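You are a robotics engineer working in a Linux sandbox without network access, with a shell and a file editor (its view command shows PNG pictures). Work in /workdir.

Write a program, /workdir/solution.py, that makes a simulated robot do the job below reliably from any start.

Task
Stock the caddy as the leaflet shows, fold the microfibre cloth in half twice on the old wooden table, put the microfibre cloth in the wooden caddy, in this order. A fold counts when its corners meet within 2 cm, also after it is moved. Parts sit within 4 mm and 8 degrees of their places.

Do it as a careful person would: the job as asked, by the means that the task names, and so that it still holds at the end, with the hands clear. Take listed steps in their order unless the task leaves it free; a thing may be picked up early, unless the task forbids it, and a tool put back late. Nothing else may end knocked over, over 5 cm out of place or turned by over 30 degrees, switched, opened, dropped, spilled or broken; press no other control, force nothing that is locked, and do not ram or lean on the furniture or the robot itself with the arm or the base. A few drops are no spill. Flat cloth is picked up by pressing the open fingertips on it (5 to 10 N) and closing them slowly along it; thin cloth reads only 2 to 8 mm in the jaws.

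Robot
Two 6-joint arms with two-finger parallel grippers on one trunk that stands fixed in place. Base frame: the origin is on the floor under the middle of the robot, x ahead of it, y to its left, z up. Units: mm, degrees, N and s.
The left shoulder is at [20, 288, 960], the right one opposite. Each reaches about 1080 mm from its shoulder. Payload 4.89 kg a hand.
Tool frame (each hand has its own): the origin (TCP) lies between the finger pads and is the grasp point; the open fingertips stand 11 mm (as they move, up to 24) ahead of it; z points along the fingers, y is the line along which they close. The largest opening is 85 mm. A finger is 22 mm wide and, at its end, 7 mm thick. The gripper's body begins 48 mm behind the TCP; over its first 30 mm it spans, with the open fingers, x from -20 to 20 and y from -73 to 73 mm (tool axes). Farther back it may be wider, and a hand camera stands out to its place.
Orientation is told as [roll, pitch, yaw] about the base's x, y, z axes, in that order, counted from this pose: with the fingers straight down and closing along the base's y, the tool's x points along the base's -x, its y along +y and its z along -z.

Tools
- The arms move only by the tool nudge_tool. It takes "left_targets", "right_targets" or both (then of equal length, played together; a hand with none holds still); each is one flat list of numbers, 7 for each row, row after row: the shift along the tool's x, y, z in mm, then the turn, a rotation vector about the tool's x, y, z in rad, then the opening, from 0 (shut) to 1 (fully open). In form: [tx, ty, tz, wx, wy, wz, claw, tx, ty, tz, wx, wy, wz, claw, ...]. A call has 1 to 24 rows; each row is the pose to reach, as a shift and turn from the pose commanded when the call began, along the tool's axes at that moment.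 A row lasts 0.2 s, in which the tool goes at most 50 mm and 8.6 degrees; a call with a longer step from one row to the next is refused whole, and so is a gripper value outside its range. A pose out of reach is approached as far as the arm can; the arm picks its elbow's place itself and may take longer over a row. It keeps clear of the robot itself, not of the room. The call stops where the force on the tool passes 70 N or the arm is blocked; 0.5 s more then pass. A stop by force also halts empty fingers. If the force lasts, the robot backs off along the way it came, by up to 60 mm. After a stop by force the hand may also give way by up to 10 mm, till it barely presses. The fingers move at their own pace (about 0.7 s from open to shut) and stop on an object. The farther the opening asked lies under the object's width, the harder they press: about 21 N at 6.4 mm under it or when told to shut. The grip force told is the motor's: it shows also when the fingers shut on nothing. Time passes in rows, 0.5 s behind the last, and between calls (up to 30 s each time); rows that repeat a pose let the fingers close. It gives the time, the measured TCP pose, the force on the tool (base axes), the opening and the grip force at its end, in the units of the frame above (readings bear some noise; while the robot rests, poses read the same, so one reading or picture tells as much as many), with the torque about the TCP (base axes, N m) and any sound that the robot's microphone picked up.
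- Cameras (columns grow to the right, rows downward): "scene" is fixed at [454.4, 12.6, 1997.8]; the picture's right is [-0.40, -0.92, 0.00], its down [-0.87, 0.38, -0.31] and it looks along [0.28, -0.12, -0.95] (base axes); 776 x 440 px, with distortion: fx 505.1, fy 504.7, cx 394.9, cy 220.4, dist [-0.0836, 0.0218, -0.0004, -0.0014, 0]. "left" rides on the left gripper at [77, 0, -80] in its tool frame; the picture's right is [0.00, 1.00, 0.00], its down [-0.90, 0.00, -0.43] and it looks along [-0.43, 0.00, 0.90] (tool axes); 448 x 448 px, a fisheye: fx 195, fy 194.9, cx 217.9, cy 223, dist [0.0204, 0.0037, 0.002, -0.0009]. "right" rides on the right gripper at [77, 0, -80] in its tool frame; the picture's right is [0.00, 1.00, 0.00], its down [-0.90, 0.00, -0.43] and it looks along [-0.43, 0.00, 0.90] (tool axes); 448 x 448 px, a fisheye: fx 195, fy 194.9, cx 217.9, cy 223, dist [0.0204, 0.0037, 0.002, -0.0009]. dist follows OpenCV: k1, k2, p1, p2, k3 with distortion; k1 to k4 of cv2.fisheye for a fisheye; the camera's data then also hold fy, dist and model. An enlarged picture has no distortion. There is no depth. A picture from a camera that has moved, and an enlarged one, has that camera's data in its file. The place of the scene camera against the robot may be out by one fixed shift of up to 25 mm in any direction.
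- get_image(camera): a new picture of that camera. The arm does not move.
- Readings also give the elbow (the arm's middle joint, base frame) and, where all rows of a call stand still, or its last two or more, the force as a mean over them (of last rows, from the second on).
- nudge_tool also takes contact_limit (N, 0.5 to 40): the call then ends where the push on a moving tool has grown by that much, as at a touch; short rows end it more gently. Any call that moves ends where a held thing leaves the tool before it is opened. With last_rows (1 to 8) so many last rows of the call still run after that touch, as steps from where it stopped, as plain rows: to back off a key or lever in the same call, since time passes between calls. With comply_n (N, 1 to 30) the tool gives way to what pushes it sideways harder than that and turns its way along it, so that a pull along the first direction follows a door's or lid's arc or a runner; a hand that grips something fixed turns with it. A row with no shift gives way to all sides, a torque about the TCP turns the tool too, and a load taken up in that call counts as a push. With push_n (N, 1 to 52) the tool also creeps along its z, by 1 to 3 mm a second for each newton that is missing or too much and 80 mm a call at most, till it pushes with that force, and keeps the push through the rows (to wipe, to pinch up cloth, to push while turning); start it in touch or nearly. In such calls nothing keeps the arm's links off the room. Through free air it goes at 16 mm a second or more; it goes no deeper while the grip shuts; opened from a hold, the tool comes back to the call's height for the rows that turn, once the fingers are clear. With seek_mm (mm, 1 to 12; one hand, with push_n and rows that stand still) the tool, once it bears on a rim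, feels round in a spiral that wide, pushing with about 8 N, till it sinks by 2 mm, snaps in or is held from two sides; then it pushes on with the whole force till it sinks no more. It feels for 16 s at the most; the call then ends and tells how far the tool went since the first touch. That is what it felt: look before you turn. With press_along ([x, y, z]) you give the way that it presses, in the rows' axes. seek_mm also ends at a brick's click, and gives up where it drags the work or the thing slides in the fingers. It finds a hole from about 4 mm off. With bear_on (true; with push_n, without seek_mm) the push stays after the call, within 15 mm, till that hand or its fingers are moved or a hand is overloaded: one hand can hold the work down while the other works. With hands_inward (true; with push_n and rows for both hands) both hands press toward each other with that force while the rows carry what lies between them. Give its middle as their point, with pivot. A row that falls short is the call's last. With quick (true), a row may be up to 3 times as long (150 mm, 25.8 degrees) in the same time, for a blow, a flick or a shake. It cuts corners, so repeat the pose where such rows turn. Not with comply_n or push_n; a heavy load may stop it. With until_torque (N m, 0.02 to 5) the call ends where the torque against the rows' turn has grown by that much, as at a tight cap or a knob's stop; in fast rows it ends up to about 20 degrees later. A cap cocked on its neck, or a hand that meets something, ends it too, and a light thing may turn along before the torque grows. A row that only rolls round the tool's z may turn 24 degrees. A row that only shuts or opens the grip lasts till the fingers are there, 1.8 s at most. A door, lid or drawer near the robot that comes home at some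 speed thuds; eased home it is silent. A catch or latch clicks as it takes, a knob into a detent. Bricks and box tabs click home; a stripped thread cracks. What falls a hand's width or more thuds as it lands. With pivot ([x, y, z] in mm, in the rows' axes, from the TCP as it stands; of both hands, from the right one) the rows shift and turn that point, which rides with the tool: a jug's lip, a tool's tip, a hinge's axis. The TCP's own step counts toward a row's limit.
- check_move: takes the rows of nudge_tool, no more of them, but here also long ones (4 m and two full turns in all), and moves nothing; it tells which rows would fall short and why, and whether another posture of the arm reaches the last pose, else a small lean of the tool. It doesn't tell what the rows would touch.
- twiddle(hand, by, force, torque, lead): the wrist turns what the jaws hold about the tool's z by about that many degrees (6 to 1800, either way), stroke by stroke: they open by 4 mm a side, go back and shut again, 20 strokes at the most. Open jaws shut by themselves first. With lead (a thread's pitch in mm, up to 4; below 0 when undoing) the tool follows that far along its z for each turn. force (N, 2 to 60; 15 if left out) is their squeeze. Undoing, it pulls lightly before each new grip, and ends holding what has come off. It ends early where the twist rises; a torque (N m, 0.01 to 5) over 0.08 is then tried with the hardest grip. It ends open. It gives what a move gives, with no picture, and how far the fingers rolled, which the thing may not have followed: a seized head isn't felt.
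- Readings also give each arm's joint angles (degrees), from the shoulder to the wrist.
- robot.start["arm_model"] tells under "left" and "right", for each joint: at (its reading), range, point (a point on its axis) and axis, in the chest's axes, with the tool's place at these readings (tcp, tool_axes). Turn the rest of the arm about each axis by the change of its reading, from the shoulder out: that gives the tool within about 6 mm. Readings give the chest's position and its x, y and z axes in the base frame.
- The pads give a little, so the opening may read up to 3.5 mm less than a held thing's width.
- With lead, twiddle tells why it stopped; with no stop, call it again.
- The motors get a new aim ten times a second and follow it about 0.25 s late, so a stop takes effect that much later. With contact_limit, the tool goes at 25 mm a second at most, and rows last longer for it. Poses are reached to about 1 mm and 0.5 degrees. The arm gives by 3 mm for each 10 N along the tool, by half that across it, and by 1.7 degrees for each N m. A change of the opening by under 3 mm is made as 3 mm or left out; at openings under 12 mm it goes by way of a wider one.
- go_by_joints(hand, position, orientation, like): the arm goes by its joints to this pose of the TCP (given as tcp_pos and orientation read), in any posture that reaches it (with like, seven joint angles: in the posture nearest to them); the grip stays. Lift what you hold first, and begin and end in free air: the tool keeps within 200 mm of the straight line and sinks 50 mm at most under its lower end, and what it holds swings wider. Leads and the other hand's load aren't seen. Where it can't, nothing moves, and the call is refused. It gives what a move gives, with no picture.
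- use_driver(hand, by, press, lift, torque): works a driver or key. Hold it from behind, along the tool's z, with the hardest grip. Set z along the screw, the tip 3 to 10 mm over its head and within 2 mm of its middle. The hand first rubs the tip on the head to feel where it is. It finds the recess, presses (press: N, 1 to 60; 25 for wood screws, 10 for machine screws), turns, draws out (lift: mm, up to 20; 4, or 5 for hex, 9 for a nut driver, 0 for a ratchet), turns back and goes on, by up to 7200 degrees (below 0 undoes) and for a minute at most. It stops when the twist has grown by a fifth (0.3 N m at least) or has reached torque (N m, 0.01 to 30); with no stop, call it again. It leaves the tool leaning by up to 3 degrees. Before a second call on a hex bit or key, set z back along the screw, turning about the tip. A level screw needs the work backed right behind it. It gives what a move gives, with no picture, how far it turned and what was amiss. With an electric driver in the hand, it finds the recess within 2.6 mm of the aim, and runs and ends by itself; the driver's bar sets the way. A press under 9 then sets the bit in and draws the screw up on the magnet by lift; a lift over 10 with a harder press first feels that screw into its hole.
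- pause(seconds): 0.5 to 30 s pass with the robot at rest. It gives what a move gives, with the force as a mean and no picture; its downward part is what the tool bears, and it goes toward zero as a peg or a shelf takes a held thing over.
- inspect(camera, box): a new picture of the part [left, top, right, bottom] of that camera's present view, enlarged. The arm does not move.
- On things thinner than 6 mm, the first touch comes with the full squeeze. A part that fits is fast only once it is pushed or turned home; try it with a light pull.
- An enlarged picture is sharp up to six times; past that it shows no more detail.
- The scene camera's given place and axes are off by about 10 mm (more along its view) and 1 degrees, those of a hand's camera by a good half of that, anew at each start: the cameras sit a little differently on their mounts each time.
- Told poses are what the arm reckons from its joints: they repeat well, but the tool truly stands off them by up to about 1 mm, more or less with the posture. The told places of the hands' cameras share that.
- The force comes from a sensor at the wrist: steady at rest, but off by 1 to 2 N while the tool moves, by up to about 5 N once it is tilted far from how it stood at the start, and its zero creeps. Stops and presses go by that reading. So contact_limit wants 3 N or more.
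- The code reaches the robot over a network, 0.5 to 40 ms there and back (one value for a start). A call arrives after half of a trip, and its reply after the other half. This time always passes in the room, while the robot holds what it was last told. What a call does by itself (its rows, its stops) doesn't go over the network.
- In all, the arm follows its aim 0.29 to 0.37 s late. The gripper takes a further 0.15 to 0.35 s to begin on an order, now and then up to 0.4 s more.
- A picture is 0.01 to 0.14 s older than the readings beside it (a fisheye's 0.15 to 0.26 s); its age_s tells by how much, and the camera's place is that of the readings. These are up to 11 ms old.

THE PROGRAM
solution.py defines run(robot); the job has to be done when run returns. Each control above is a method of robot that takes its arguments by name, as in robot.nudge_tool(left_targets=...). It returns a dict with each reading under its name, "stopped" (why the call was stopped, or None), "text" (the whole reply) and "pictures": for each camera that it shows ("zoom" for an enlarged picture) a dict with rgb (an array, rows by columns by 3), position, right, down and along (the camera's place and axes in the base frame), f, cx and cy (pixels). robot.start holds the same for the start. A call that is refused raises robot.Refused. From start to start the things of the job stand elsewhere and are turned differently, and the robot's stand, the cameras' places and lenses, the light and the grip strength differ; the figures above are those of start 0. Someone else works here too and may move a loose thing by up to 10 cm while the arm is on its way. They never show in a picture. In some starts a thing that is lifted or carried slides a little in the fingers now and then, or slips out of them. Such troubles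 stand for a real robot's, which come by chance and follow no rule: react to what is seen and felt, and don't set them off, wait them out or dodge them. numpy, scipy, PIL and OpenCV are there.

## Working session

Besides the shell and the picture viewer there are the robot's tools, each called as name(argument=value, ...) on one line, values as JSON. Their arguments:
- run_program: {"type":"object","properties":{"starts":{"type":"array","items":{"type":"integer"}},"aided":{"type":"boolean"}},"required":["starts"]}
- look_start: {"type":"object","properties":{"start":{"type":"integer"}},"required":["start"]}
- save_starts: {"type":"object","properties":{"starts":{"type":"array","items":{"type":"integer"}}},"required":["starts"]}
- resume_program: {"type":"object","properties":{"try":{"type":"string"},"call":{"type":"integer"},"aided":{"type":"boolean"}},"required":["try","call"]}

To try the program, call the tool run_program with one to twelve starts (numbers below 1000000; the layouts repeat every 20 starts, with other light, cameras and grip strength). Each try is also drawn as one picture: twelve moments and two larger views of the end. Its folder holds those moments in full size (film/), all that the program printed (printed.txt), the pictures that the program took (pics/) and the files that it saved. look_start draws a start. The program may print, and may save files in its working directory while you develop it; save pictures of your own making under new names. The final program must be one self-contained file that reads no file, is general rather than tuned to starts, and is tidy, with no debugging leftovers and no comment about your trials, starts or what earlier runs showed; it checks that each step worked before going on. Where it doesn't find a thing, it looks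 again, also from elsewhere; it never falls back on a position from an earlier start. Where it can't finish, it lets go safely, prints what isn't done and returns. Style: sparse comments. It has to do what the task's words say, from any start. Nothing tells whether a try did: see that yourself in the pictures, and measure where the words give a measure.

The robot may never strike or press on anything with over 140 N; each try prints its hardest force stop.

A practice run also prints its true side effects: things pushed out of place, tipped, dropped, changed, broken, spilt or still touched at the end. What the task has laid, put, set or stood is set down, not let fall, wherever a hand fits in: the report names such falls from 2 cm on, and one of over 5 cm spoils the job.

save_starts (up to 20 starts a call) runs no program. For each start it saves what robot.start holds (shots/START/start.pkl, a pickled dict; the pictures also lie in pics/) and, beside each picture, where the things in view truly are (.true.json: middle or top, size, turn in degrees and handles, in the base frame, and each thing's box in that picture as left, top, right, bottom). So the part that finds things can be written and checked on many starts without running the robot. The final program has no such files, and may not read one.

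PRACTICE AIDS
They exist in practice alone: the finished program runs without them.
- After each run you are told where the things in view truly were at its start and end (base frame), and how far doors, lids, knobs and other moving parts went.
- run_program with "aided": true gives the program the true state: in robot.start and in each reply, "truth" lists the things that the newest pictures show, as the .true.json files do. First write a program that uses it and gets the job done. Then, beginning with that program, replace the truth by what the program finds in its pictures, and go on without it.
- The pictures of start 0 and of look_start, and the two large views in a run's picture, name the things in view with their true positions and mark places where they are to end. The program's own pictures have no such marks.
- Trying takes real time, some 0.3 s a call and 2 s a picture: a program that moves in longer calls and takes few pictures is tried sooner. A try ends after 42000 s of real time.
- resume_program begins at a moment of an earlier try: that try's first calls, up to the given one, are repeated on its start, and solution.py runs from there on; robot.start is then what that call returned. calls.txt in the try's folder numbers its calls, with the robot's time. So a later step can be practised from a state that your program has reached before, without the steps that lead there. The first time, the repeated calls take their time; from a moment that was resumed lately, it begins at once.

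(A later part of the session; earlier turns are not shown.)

run_program(starts=[240,243,244,245,247,248,250,255], aided=true)

```text
start 240: the program ran to its end; ended at 442 s after 204 calls; force stops 0; side effects: none; picture: runs/025_start240/film.png
truly, at the start (base frame, mm): wooden caddy middle [730.0, -178.0, 765.0], turned -90.0 degrees; orange screw jar middle [574.0, -337.0, 780.0], turned 13.0 degrees; green grease tub middle [591.0, -418.0, 776.0], turned -176.0 degrees; blue cleaner can middle [662.0, -322.0, 806.0], turned -71.0 degrees; yellow oil bottle middle [955.0, -360.0, 801.0], turned -166.0 degrees; small black torch middle [817.0, -436.0, 809.0], turned 41.0 degrees; red round brush middle [727.0, -393.0, 803.0], turned -77.0 degrees; microfibre cloth middle [700.0, 125.0, 753.0], its own corners [[553.0, 310.0, 754.0], [519.0, -11.0, 753.0], [839.0, -53.0, 754.0], [874.0, 269.0, 753.0]], 100% lying open; old wooden table top [890.0, 150.0, 750.0], turned -90.0 degrees; wooden caddy top [676.0, -178.0, 756.0], turned -90.0 degrees
truly, at the end (base frame, mm): wooden caddy middle [730.0, -178.0, 765.0], turned -90.0 degrees; orange screw jar middle [849.0, -237.0, 786.0], turned 30.0 degrees; green grease tub middle [852.0, -121.0, 782.0], turned -176.0 degrees; blue cleaner can middle [807.0, -178.0, 812.0], turned -71.0 degrees; yellow oil bottle middle [799.0, -254.0, 807.0], turned 122.0 degrees; small black torch middle [868.0, -179.0, 815.0], turned 41.0 degrees; red round brush middle [800.0, -102.0, 809.0], turned -106.0 degrees; microfibre cloth middle [700.0, 125.0, 753.0], its own corners [[553.0, 310.0, 754.0], [519.0, -11.0, 753.0], [839.0, -53.0, 754.0], [874.0, 269.0, 753.0]], 100% lying open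; old wooden table top [890.0, 150.0, 750.0], turned -90.0 degrees; wooden caddy top [676.0, -178.0, 756.0], turned -90.0 degrees; vice jaw middle [490.0, 630.0, 820.0], slid to 0.0 (shut 0.0, open 80.0); vice screw bar middle [415.0, 630.0, 796.0], turned to 0.0 degrees (shut 0.0, open 200.0); leaflet middle [1104.0, -16.0, 883.0], turned -88.0 degrees
truly, parts that move: vice jaw slides from 0 (shut) to 80 (open) mm: 0 at the start, 0 to 0 on the way, 0 at the end; vice screw bar turns from 0 (shut) to 200 (open) degrees: 0 at the start, 0 to 0 on the way, 0 at the end
['screw jar A ok', 'oil bottle B ok']

start 243: the program ran to its end; ended at 399 s after 181 calls; force stops 0; side effects: none; picture: runs/025_start243/film.png
truly, at the start (base frame, mm): wooden caddy middle [668.0, -184.0, 765.0], turned -92.0 degrees; orange screw jar middle [842.0, -378.0, 780.0], turned -126.0 degrees; green grease tub middle [531.0, -407.0, 776.0], turned -71.0 degrees; blue cleaner can middle [654.0, -363.0, 806.0], turned -85.0 degrees; yellow oil bottle middle [725.0, -339.0, 801.0], turned 103.0 degrees; small black torch middle [462.0, -405.0, 809.0], turned -10.0 degrees; red round brush middle [686.0, -415.0, 803.0], turned -128.0 degrees; microfibre cloth middle [697.0, 112.0, 753.0], its own corners [[503.0, 248.0, 754.0], [561.0, -70.0, 753.0], [879.0, -19.0, 754.0], [822.0, 299.0, 753.0]], 100% lying open; old wooden table top [840.0, 150.0, 750.0], turned -90.0 degrees; wooden caddy top [614.0, -181.0, 756.0], turned -92.0 degrees
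truly, at the end (base frame, mm): wooden caddy middle [668.0, -185.0, 765.0], turned -92.0 degrees; orange screw jar middle [786.0, -248.0, 786.0], turned -133.0 degrees; green grease tub middle [793.0, -133.0, 782.0], turned -71.0 degrees; blue cleaner can middle [744.0, -189.0, 812.0], turned -85.0 degrees; yellow oil bottle middle [735.0, -264.0, 807.0], turned 34.0 degrees; small black torch middle [806.0, -189.0, 815.0], turned -10.0 degrees; red round brush middle [740.0, -112.0, 809.0], turned -23.0 degrees; microfibre cloth middle [697.0, 112.0, 753.0], its own corners [[503.0, 248.0, 754.0], [561.0, -70.0, 753.0], [879.0, -19.0, 754.0], [822.0, 299.0, 753.0]], 100% lying open; old wooden table top [840.0, 150.0, 750.0], turned -90.0 degrees; wooden caddy top [614.0, -182.0, 756.0], turned -92.0 degrees; vice jaw middle [440.0, 630.0, 820.0], slid to 0.0 (shut 0.0, open 80.0); leaflet middle [1000.0, 0.0, 883.0], turned -100.0 degrees; vice screw bar middle [365.0, 630.0, 796.0], turned to 0.0 degrees (shut 0.0, open 200.0); tumbler middle [750.0, 500.0, 796.0], turned -90.0 degrees
truly, parts that move: vice jaw slides from 0 (shut) to 80 (open) mm: 0 at the start, 0 to 0 on the way, 0 at the end; vice screw bar turns from 0 (shut) to 200 (open) degrees: 0 at the start, 0 to 0 on the way, 0 at the end
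['screw jar B ok', 'oil bottle A ok']

start 244: the program ran to its end; ended at 468 s after 205 calls; force stops 0; side effects: none; picture: runs/025_start244/film.png
truly, at the start (base frame, mm): wooden caddy middle [690.0, -135.0, 765.0], turned -87.0 degrees; orange screw jar middle [495.0, -327.0, 780.0], turned 145.0 degrees; green grease tub middle [587.0, -296.0, 776.0], turned -70.0 degrees; blue cleaner can middle [974.0, -210.0, 806.0], turned -67.0 degrees; yellow oil bottle middle [783.0, -374.0, 801.0], turned -39.0 degrees; small black torch middle [868.0, -293.0, 809.0], turned 1.0 degrees; red round brush middle [705.0, -288.0, 803.0], turned -92.0 degrees; microfibre cloth middle [668.0, 205.0, 753.0], its own corners [[465.0, 327.0, 754.0], [546.0, 14.0, 753.0], [860.0, 88.0, 754.0], [779.0, 401.0, 753.0]], 100% lying open; old wooden table top [840.0, 200.0, 750.0], turned -90.0 degrees; wooden caddy top [636.0, -138.0, 756.0], turned -87.0 degrees
truly, at the end (base frame, mm): wooden caddy middle [690.0, -134.0, 765.0], turned -87.0 degrees; orange screw jar middle [813.0, -185.0, 786.0], turned 146.0 degrees; green grease tub middle [808.0, -70.0, 782.0], turned -73.0 degrees; blue cleaner can middle [765.0, -131.0, 812.0], turned -59.0 degrees; yellow oil bottle middle [761.0, -206.0, 807.0], turned -77.0 degrees; small black torch middle [690.0, -97.0, 771.0], turned 153.0 degrees; red round brush middle [754.0, -54.0, 809.0], turned 162.0 degrees; microfibre cloth middle [668.0, 205.0, 753.0], its own corners [[465.0, 327.0, 754.0], [546.0, 14.0, 753.0], [860.0, 88.0, 754.0], [779.0, 401.0, 753.0]], 100% lying open; old wooden table top [840.0, 200.0, 750.0], turned -90.0 degrees; wooden caddy top [635.0, -137.0, 756.0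], turned -87.0 degrees; vice jaw middle [440.0, 680.0, 820.0], slid to 0.0 (shut 0.0, open 80.0); leaflet middle [1027.0, 83.0, 883.0], turned -96.0 degrees; vice screw bar middle [365.0, 680.0, 796.0], turned to 0.0 degrees (shut 0.0, open 200.0); tumbler middle [750.0, 550.0, 796.0], turned -90.0 degrees
truly, parts that move: vice jaw slides from 0 (shut) to 80 (open) mm: 0 at the start, 0 to 0 on the way, 0 at the end; vice screw bar turns from 0 (shut) to 200 (open) degrees: 0 at the start, 0 to 0 on the way, 0 at the end
['grease tub B ok', 'torch A no grip within reach']

start 245: the program ran to its end; ended at 454 s after 202 calls; force stops 0; side effects: none; picture: runs/025_start245/film.png
truly, at the start (base frame, mm): wooden caddy middle [678.0, -143.0, 765.0], turned -90.0 degrees; orange screw jar middle [522.0, -328.0, 780.0], turned 2.0 degrees; green grease tub middle [644.0, -310.0, 776.0], turned -93.0 degrees; blue cleaner can middle [912.0, -334.0, 806.0], turned 153.0 degrees; yellow oil bottle middle [834.0, -379.0, 801.0], turned -28.0 degrees; small black torch middle [756.0, -325.0, 809.0], turned -168.0 degrees; red round brush middle [729.0, -376.0, 803.0], turned -82.0 degrees; microfibre cloth middle [680.0, 223.0, 753.0], its own corners [[509.0, 386.0, 754.0], [518.0, 63.0, 753.0], [841.0, 66.0, 754.0], [832.0, 389.0, 753.0]], 100% lying open; old wooden table top [840.0, 200.0, 750.0], turned -90.0 degrees; wooden caddy top [624.0, -143.0, 756.0], turned -90.0 degrees
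truly, at the end (base frame, mm): wooden caddy middle [678.0, -143.0, 765.0], turned -90.0 degrees; orange screw jar middle [798.0, -199.0, 786.0], turned 2.0 degrees; green grease tub middle [801.0, -83.0, 782.0], turned -94.0 degrees; blue cleaner can middle [754.0, -142.0, 812.0], turned 146.0 degrees; yellow oil bottle middle [747.0, -218.0, 807.0], turned -1.0 degrees; small black torch middle [815.0, -141.0, 815.0], turned -172.0 degrees; red round brush middle [748.0, -66.0, 809.0], turned -65.0 degrees; microfibre cloth middle [680.0, 223.0, 753.0], its own corners [[509.0, 386.0, 754.0], [518.0, 63.0, 753.0], [841.0, 66.0, 754.0], [832.0, 389.0, 753.0]], 100% lying open; old wooden table top [840.0, 200.0, 750.0], turned -90.0 degrees; wooden caddy top [624.0, -143.0, 756.0], turned -90.0 degrees; vice jaw middle [440.0, 680.0, 820.0], slid to 0.0 (shut 0.0, open 80.0); leaflet middle [1016.0, 86.0, 883.0], turned -79.0 degrees; vice screw bar middle [365.0, 680.0, 796.0], turned to 0.0 degrees (shut 0.0, open 200.0); tumbler middle [750.0, 550.0, 796.0], turned -90.0 degrees
truly, parts that move: vice jaw slides from 0 (shut) to 80 (open) mm: 0 at the start, 0 to 0 on the way, 0 at the end; vice screw bar turns from 0 (shut) to 200 (open) degrees: 0 at the start, 0 to 0 on the way, 0 at the end
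['cleaner can B ok', 'brush A ok']

start 247: the program ran to its end; ended at 504 s after 216 calls; force stops 0; side effects: none; picture: runs/025_start247/film.png
truly, at the start (base frame, mm): wooden caddy middle [748.0, -131.0, 765.0], turned -89.0 degrees; orange screw jar middle [688.0, -296.0, 780.0], turned 10.0 degrees; green grease tub middle [828.0, -351.0, 776.0], turned 2.0 degrees; blue cleaner can middle [762.0, -304.0, 806.0], turned -98.0 degrees; yellow oil bottle middle [910.0, -367.0, 801.0], turned -10.0 degrees; small black torch middle [855.0, -276.0, 809.0], turned -133.0 degrees; red round brush middle [769.0, -367.0, 803.0], turned -93.0 degrees; microfibre cloth middle [753.0, 187.0, 753.0], its own corners [[569.0, 336.0, 754.0], [604.0, 15.0, 753.0], [926.0, 43.0, 754.0], [891.0, 365.0, 753.0]], 100% lying open; old wooden table top [940.0, 200.0, 750.0], turned -90.0 degrees; wooden caddy top [694.0, -132.0, 756.0], turned -89.0 degrees
truly, at the end (base frame, mm): wooden caddy middle [748.0, -131.0, 765.0], turned -89.0 degrees; orange screw jar middle [869.0, -185.0, 786.0], turned 26.0 degrees; green grease tub middle [869.0, -69.0, 782.0], turned 78.0 degrees; blue cleaner can middle [825.0, -129.0, 812.0], turned -76.0 degrees; yellow oil bottle middle [818.0, -205.0, 807.0], turned -78.0 degrees; small black torch middle [887.0, -127.0, 815.0], turned 160.0 degrees; red round brush middle [815.0, -53.0, 809.0], turned -48.0 degrees; microfibre cloth middle [753.0, 187.0, 753.0], its own corners [[569.0, 336.0, 754.0], [604.0, 15.0, 753.0], [926.0, 43.0, 754.0], [891.0, 365.0, 753.0]], 100% lying open; old wooden table top [940.0, 200.0, 750.0], turned -90.0 degrees; wooden caddy top [694.0, -132.0, 756.0], turned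 -89.0 degrees; leaflet middle [1087.0, -85.0, 883.0], turned -97.0 degrees; vice jaw middle [540.0, 680.0, 820.0], slid to 0.0 (shut 0.0, open 80.0); vice screw bar middle [465.0, 680.0, 796.0], turned to 0.0 degrees (shut 0.0, open 200.0)
truly, parts that move: vice jaw slides from 0 (shut) to 80 (open) mm: 0 at the start, 0 to 0 on the way, 0 at the end; vice screw bar turns from 0 (shut) to 200 (open) degrees: 0 at the start, 0 to 0 on the way, 0 at the end
['grease tub A ok', 'torch B ok']

start 248: the program ran to its end; ended at 419 s after 191 calls; force stops 0; side effects: none; picture: runs/025_start248/film.png
truly, at the start (base frame, mm): wooden caddy middle [687.0, -43.0, 765.0], turned -90.0 degrees; orange screw jar middle [584.0, -208.0, 780.0], turned 5.0 degrees; green grease tub middle [775.0, -261.0, 776.0], turned -66.0 degrees; blue cleaner can middle [899.0, -132.0, 806.0], turned -12.0 degrees; yellow oil bottle middle [995.0, -226.0, 801.0], turned -85.0 degrees; small black torch middle [900.0, -206.0, 809.0], turned -12.0 degrees; red round brush middle [700.0, -234.0, 803.0], turned -113.0 degrees; microfibre cloth middle [721.0, 296.0, 753.0], its own corners [[572.0, 480.0, 754.0], [540.0, 158.0, 753.0], [860.0, 119.0, 754.0], [893.0, 441.0, 753.0]], 100% lying open; old wooden table top [890.0, 300.0, 750.0], turned -90.0 degrees; wooden caddy top [633.0, -42.0, 756.0], turned -90.0 degrees
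truly, at the end (base frame, mm): wooden caddy middle [687.0, -43.0, 765.0], turned -91.0 degrees; orange screw jar middle [807.0, -103.0, 786.0], turned 5.0 degrees; green grease tub middle [810.0, 13.0, 782.0], turned -66.0 degrees; blue cleaner can middle [763.0, -44.0, 812.0], turned 145.0 degrees; yellow oil bottle middle [756.0, -120.0, 807.0], turned -130.0 degrees; small black torch middle [825.0, -44.0, 815.0], turned -12.0 degrees; red round brush middle [757.0, 32.0, 809.0], turned 148.0 degrees; microfibre cloth middle [721.0, 296.0, 753.0], its own corners [[572.0, 480.0, 754.0], [540.0, 158.0, 753.0], [860.0, 119.0, 754.0], [893.0, 441.0, 753.0]], 100% lying open; old wooden table top [890.0, 300.0, 750.0], turned -90.0 degrees; wooden caddy top [633.0, -42.0, 756.0], turned -91.0 degrees; leaflet middle [1077.0, 83.0, 883.0], turned -81.0 degrees; vice jaw middle [490.0, 780.0, 820.0], slid to 0.0 (shut 0.0, open 80.0); vice screw bar middle [415.0, 780.0, 796.0], turned to 0.0 degrees (shut 0.0, open 200.0)
truly, parts that move: vice jaw slides from 0 (shut) to 80 (open) mm: 0 at the start, 0 to 0 on the way, 0 at the end; vice screw bar turns from 0 (shut) to 200 (open) degrees: 0 at the start, 0 to 0 on the way, 0 at the end
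['cleaner can A ok', 'brush B ok']

start 250: the program ran to its end; ended at 513 s after 217 calls; force stops 0; side effects: none; picture: runs/025_start250/film.png
truly, at the start (base frame, mm): wooden caddy middle [647.0, -142.0, 765.0], turned -94.0 degrees; orange screw jar middle [500.0, -357.0, 780.0], turned 4.0 degrees; green grease tub middle [593.0, -309.0, 776.0], turned -87.0 degrees; blue cleaner can middle [942.0, -284.0, 806.0], turned -117.0 degrees; yellow oil bottle middle [750.0, -327.0, 801.0], turned -107.0 degrees; small black torch middle [821.0, -343.0, 809.0], turned 50.0 degrees; red round brush middle [695.0, -335.0, 803.0], turned -109.0 degrees; microfibre cloth middle [701.0, 159.0, 753.0], its own corners [[510.0, 300.0, 754.0], [561.0, -20.0, 753.0], [880.0, 24.0, 754.0], [831.0, 343.0, 753.0]], 100% lying open; old wooden table top [840.0, 200.0, 750.0], turned -90.0 degrees; wooden caddy top [593.0, -138.0, 756.0], turned -94.0 degrees; leaflet middle [1043.0, 25.0, 883.0], turned -81.0 degrees
truly, at the end (base frame, mm): wooden caddy middle [647.0, -142.0, 765.0], turned -94.0 degrees; orange screw jar middle [763.0, -207.0, 786.0], turned 1.0 degrees; green grease tub middle [774.0, -92.0, 782.0], turned -71.0 degrees; blue cleaner can middle [724.0, -148.0, 812.0], turned -109.0 degrees; yellow oil bottle middle [710.0, -223.0, 807.0], turned -107.0 degrees; small black torch middle [644.0, -98.0, 771.0], turned -44.0 degrees; red round brush middle [721.0, -70.0, 809.0], turned -19.0 degrees; microfibre cloth middle [701.0, 159.0, 753.0], its own corners [[510.0, 300.0, 754.0], [561.0, -20.0, 753.0], [880.0, 24.0, 754.0], [831.0, 343.0, 753.0]], 100% lying open; old wooden table top [840.0, 200.0, 750.0],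 turned -90.0 degrees; wooden caddy top [593.0, -138.0, 756.0], turned -94.0 degrees; vice jaw middle [440.0, 680.0, 820.0], slid to 0.0 (shut 0.0, open 80.0); leaflet middle [1043.0, 25.0, 883.0], turned -81.0 degrees; tumbler middle [750.0, 550.0, 796.0], turned -90.0 degrees
truly, parts that move: vice jaw slides from 0 (shut) to 80 (open) mm: 0 at the start, 0 to 0 on the way, 0 at the end; vice screw bar turns from 0 (shut) to 200 (open) degrees: 0 at the start, 0 to 0 on the way, 0 at the end
['grease tub B ok', 'torch A it is not where it was']

start 255: the program ran to its end; ended at 351 s after 158 calls; force stops 0; side effects: none; picture: runs/025_start255/film.png
truly, at the start (base frame, mm): wooden caddy middle [641.0, -94.0, 765.0], turned -90.0 degrees; orange screw jar middle [717.0, -315.0, 780.0], turned -166.0 degrees; green grease tub middle [551.0, -256.0, 776.0], turned -145.0 degrees; blue cleaner can middle [724.0, -241.0, 806.0], turned -87.0 degrees; yellow oil bottle middle [836.0, -147.0, 801.0], turned -111.0 degrees; small black torch middle [908.0, -272.0, 809.0], turned 143.0 degrees; red round brush middle [641.0, -284.0, 803.0], turned -82.0 degrees; microfibre cloth middle [658.0, 258.0, 753.0], its own corners [[447.0, 364.0, 754.0], [550.0, 58.0, 753.0], [858.0, 155.0, 754.0], [755.0, 462.0, 753.0]], 100% lying open; old wooden table top [840.0, 250.0, 750.0], turned -90.0 degrees; wooden caddy top [587.0, -94.0, 756.0], turned -90.0 degrees
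truly, at the end (base frame, mm): wooden caddy middle [641.0, -94.0, 765.0], turned -89.0 degrees; orange screw jar middle [761.0, -150.0, 786.0], turned -180.0 degrees; green grease tub middle [763.0, -34.0, 782.0], turned -145.0 degrees; blue cleaner can middle [716.0, -92.0, 812.0], turned -80.0 degrees; yellow oil bottle middle [712.0, -169.0, 807.0], turned -151.0 degrees; small black torch middle [778.0, -91.0, 815.0], turned 143.0 degrees; red round brush middle [709.0, -17.0, 809.0], turned -113.0 degrees; microfibre cloth middle [658.0, 258.0, 753.0], its own corners [[447.0, 364.0, 754.0], [550.0, 58.0, 753.0], [858.0, 155.0, 754.0], [755.0, 462.0, 753.0]], 100% lying open; old wooden table top [840.0, 250.0, 750.0], turned -90.0 degrees; wooden caddy top [587.0, -94.0, 756.0], turned -89.0 degrees; vice jaw middle [440.0, 730.0, 820.0], slid to 0.0 (shut 0.0, open 80.0); leaflet middle [1047.0, 67.0, 883.0], turned -81.0 degrees; vice screw bar middle [365.0, 730.0, 796.0], turned to 0.0 degrees (shut 0.0, open 200.0)
truly, parts that move: vice jaw slides from 0 (shut) to 80 (open) mm: 0 at the start, 0 to 0 on the way, 0 at the end; vice screw bar turns from 0 (shut) to 200 (open) degrees: 0 at the start, 0 to 0 on the way, 0 at the end
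['screw jar B ok', 'oil bottle A ok']
```

```bash
cd /workdir && ls && ls dev && wc -l dev/*.py && cat dev/final.py && cat dev/mk.sh
```

```text
dev
pics
runs
shots
solution.py
start0
base.py
bench.py
body.py
cam.py
cl.py
dbg.py
e1.py
e10.py
e11.py
e12.py
e13.py
e14.py
e2.py
e3.py
e4.py
e5.py
e6.py
e7.py
e8.py
e9.py
ed.py
final.py
fix.pkl
fold.py
geo.py
grid.py
head.py
items.py
lib.py
logm.py
main.py
mk.sh
mont.py
opt.py
rep.py
scene.py
see.py
spy.py
stock.py
strips.pkl
t_fold.py
t_fold2.py
t_held.py
t_held2.py
t_leaf.py
t_lie.py
t_lie2.py
t_pack.py
t_plan.py
t_plan2.py
t_see.py
t_strip.py
    89 dev/base.py
   104 dev/bench.py
    95 dev/body.py
    31 dev/cam.py
    71 dev/cl.py
    56 dev/dbg.py
    37 dev/e1.py
    18 dev/e10.py
    11 dev/e11.py
    12 dev/e12.py
    41 dev/e13.py
    39 dev/e14.py
    29 dev/e2.py
    27 dev/e3.py
    13 dev/e4.py
    29 dev/e5.py
     6 dev/e6.py
    10 dev/e7.py
    52 dev/e8.py
    70 dev/e9.py
     4 dev/ed.py
     7 dev/final.py
   218 dev/fold.py
   151 dev/geo.py
    14 dev/grid.py
    97 dev/head.py
   212 dev/items.py
    23 dev/lib.py
    11 dev/logm.py
    21 dev/main.py
    20 dev/mont.py
     1 dev/opt.py
    18 dev/rep.py
   112 dev/scene.py
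   242 dev/see.py
    47 dev/spy.py
   294 dev/stock.py
    20 dev/t_fold.py
    20 dev/t_fold2.py
     9 dev/t_held.py
    16 dev/t_held2.py
    12 dev/t_leaf.py
    13 dev/t_lie.py
    25 dev/t_lie2.py
    18 dev/t_pack.py
    35 dev/t_plan.py
    24 dev/t_plan2.py
    19 dev/t_see.py
    15 dev/t_strip.py
  2558 total
"""Builds the final solution.py: the modules without note() calls."""
import re,subprocess
src=''.join(open(f'/workdir/dev/{f}.py').read() for f in 'head geo see items scene body bench stock fold main'.split())
src=re.sub(r'(?m)^ *note\(.*\)\n','',src)
assert 'note(' not in src and 'TUNE' not in src
open('/workdir/solution.py','w').write(src)
print(subprocess.run('cd /workdir; python -m pyflakes solution.py; python -c "import solution"; wc -l solution.py; awk "length>120{print FILENAME,FNR,length}" solution.py',shell=True,capture_output=True,text=True))
#!/bin/bash
cd /workdir/dev; for f in "$@"; do cat $f.py; done > ../solution.py; cd ..; python -m pyflakes solution.py 2>/dev/null | head; python -c "import solution"
```

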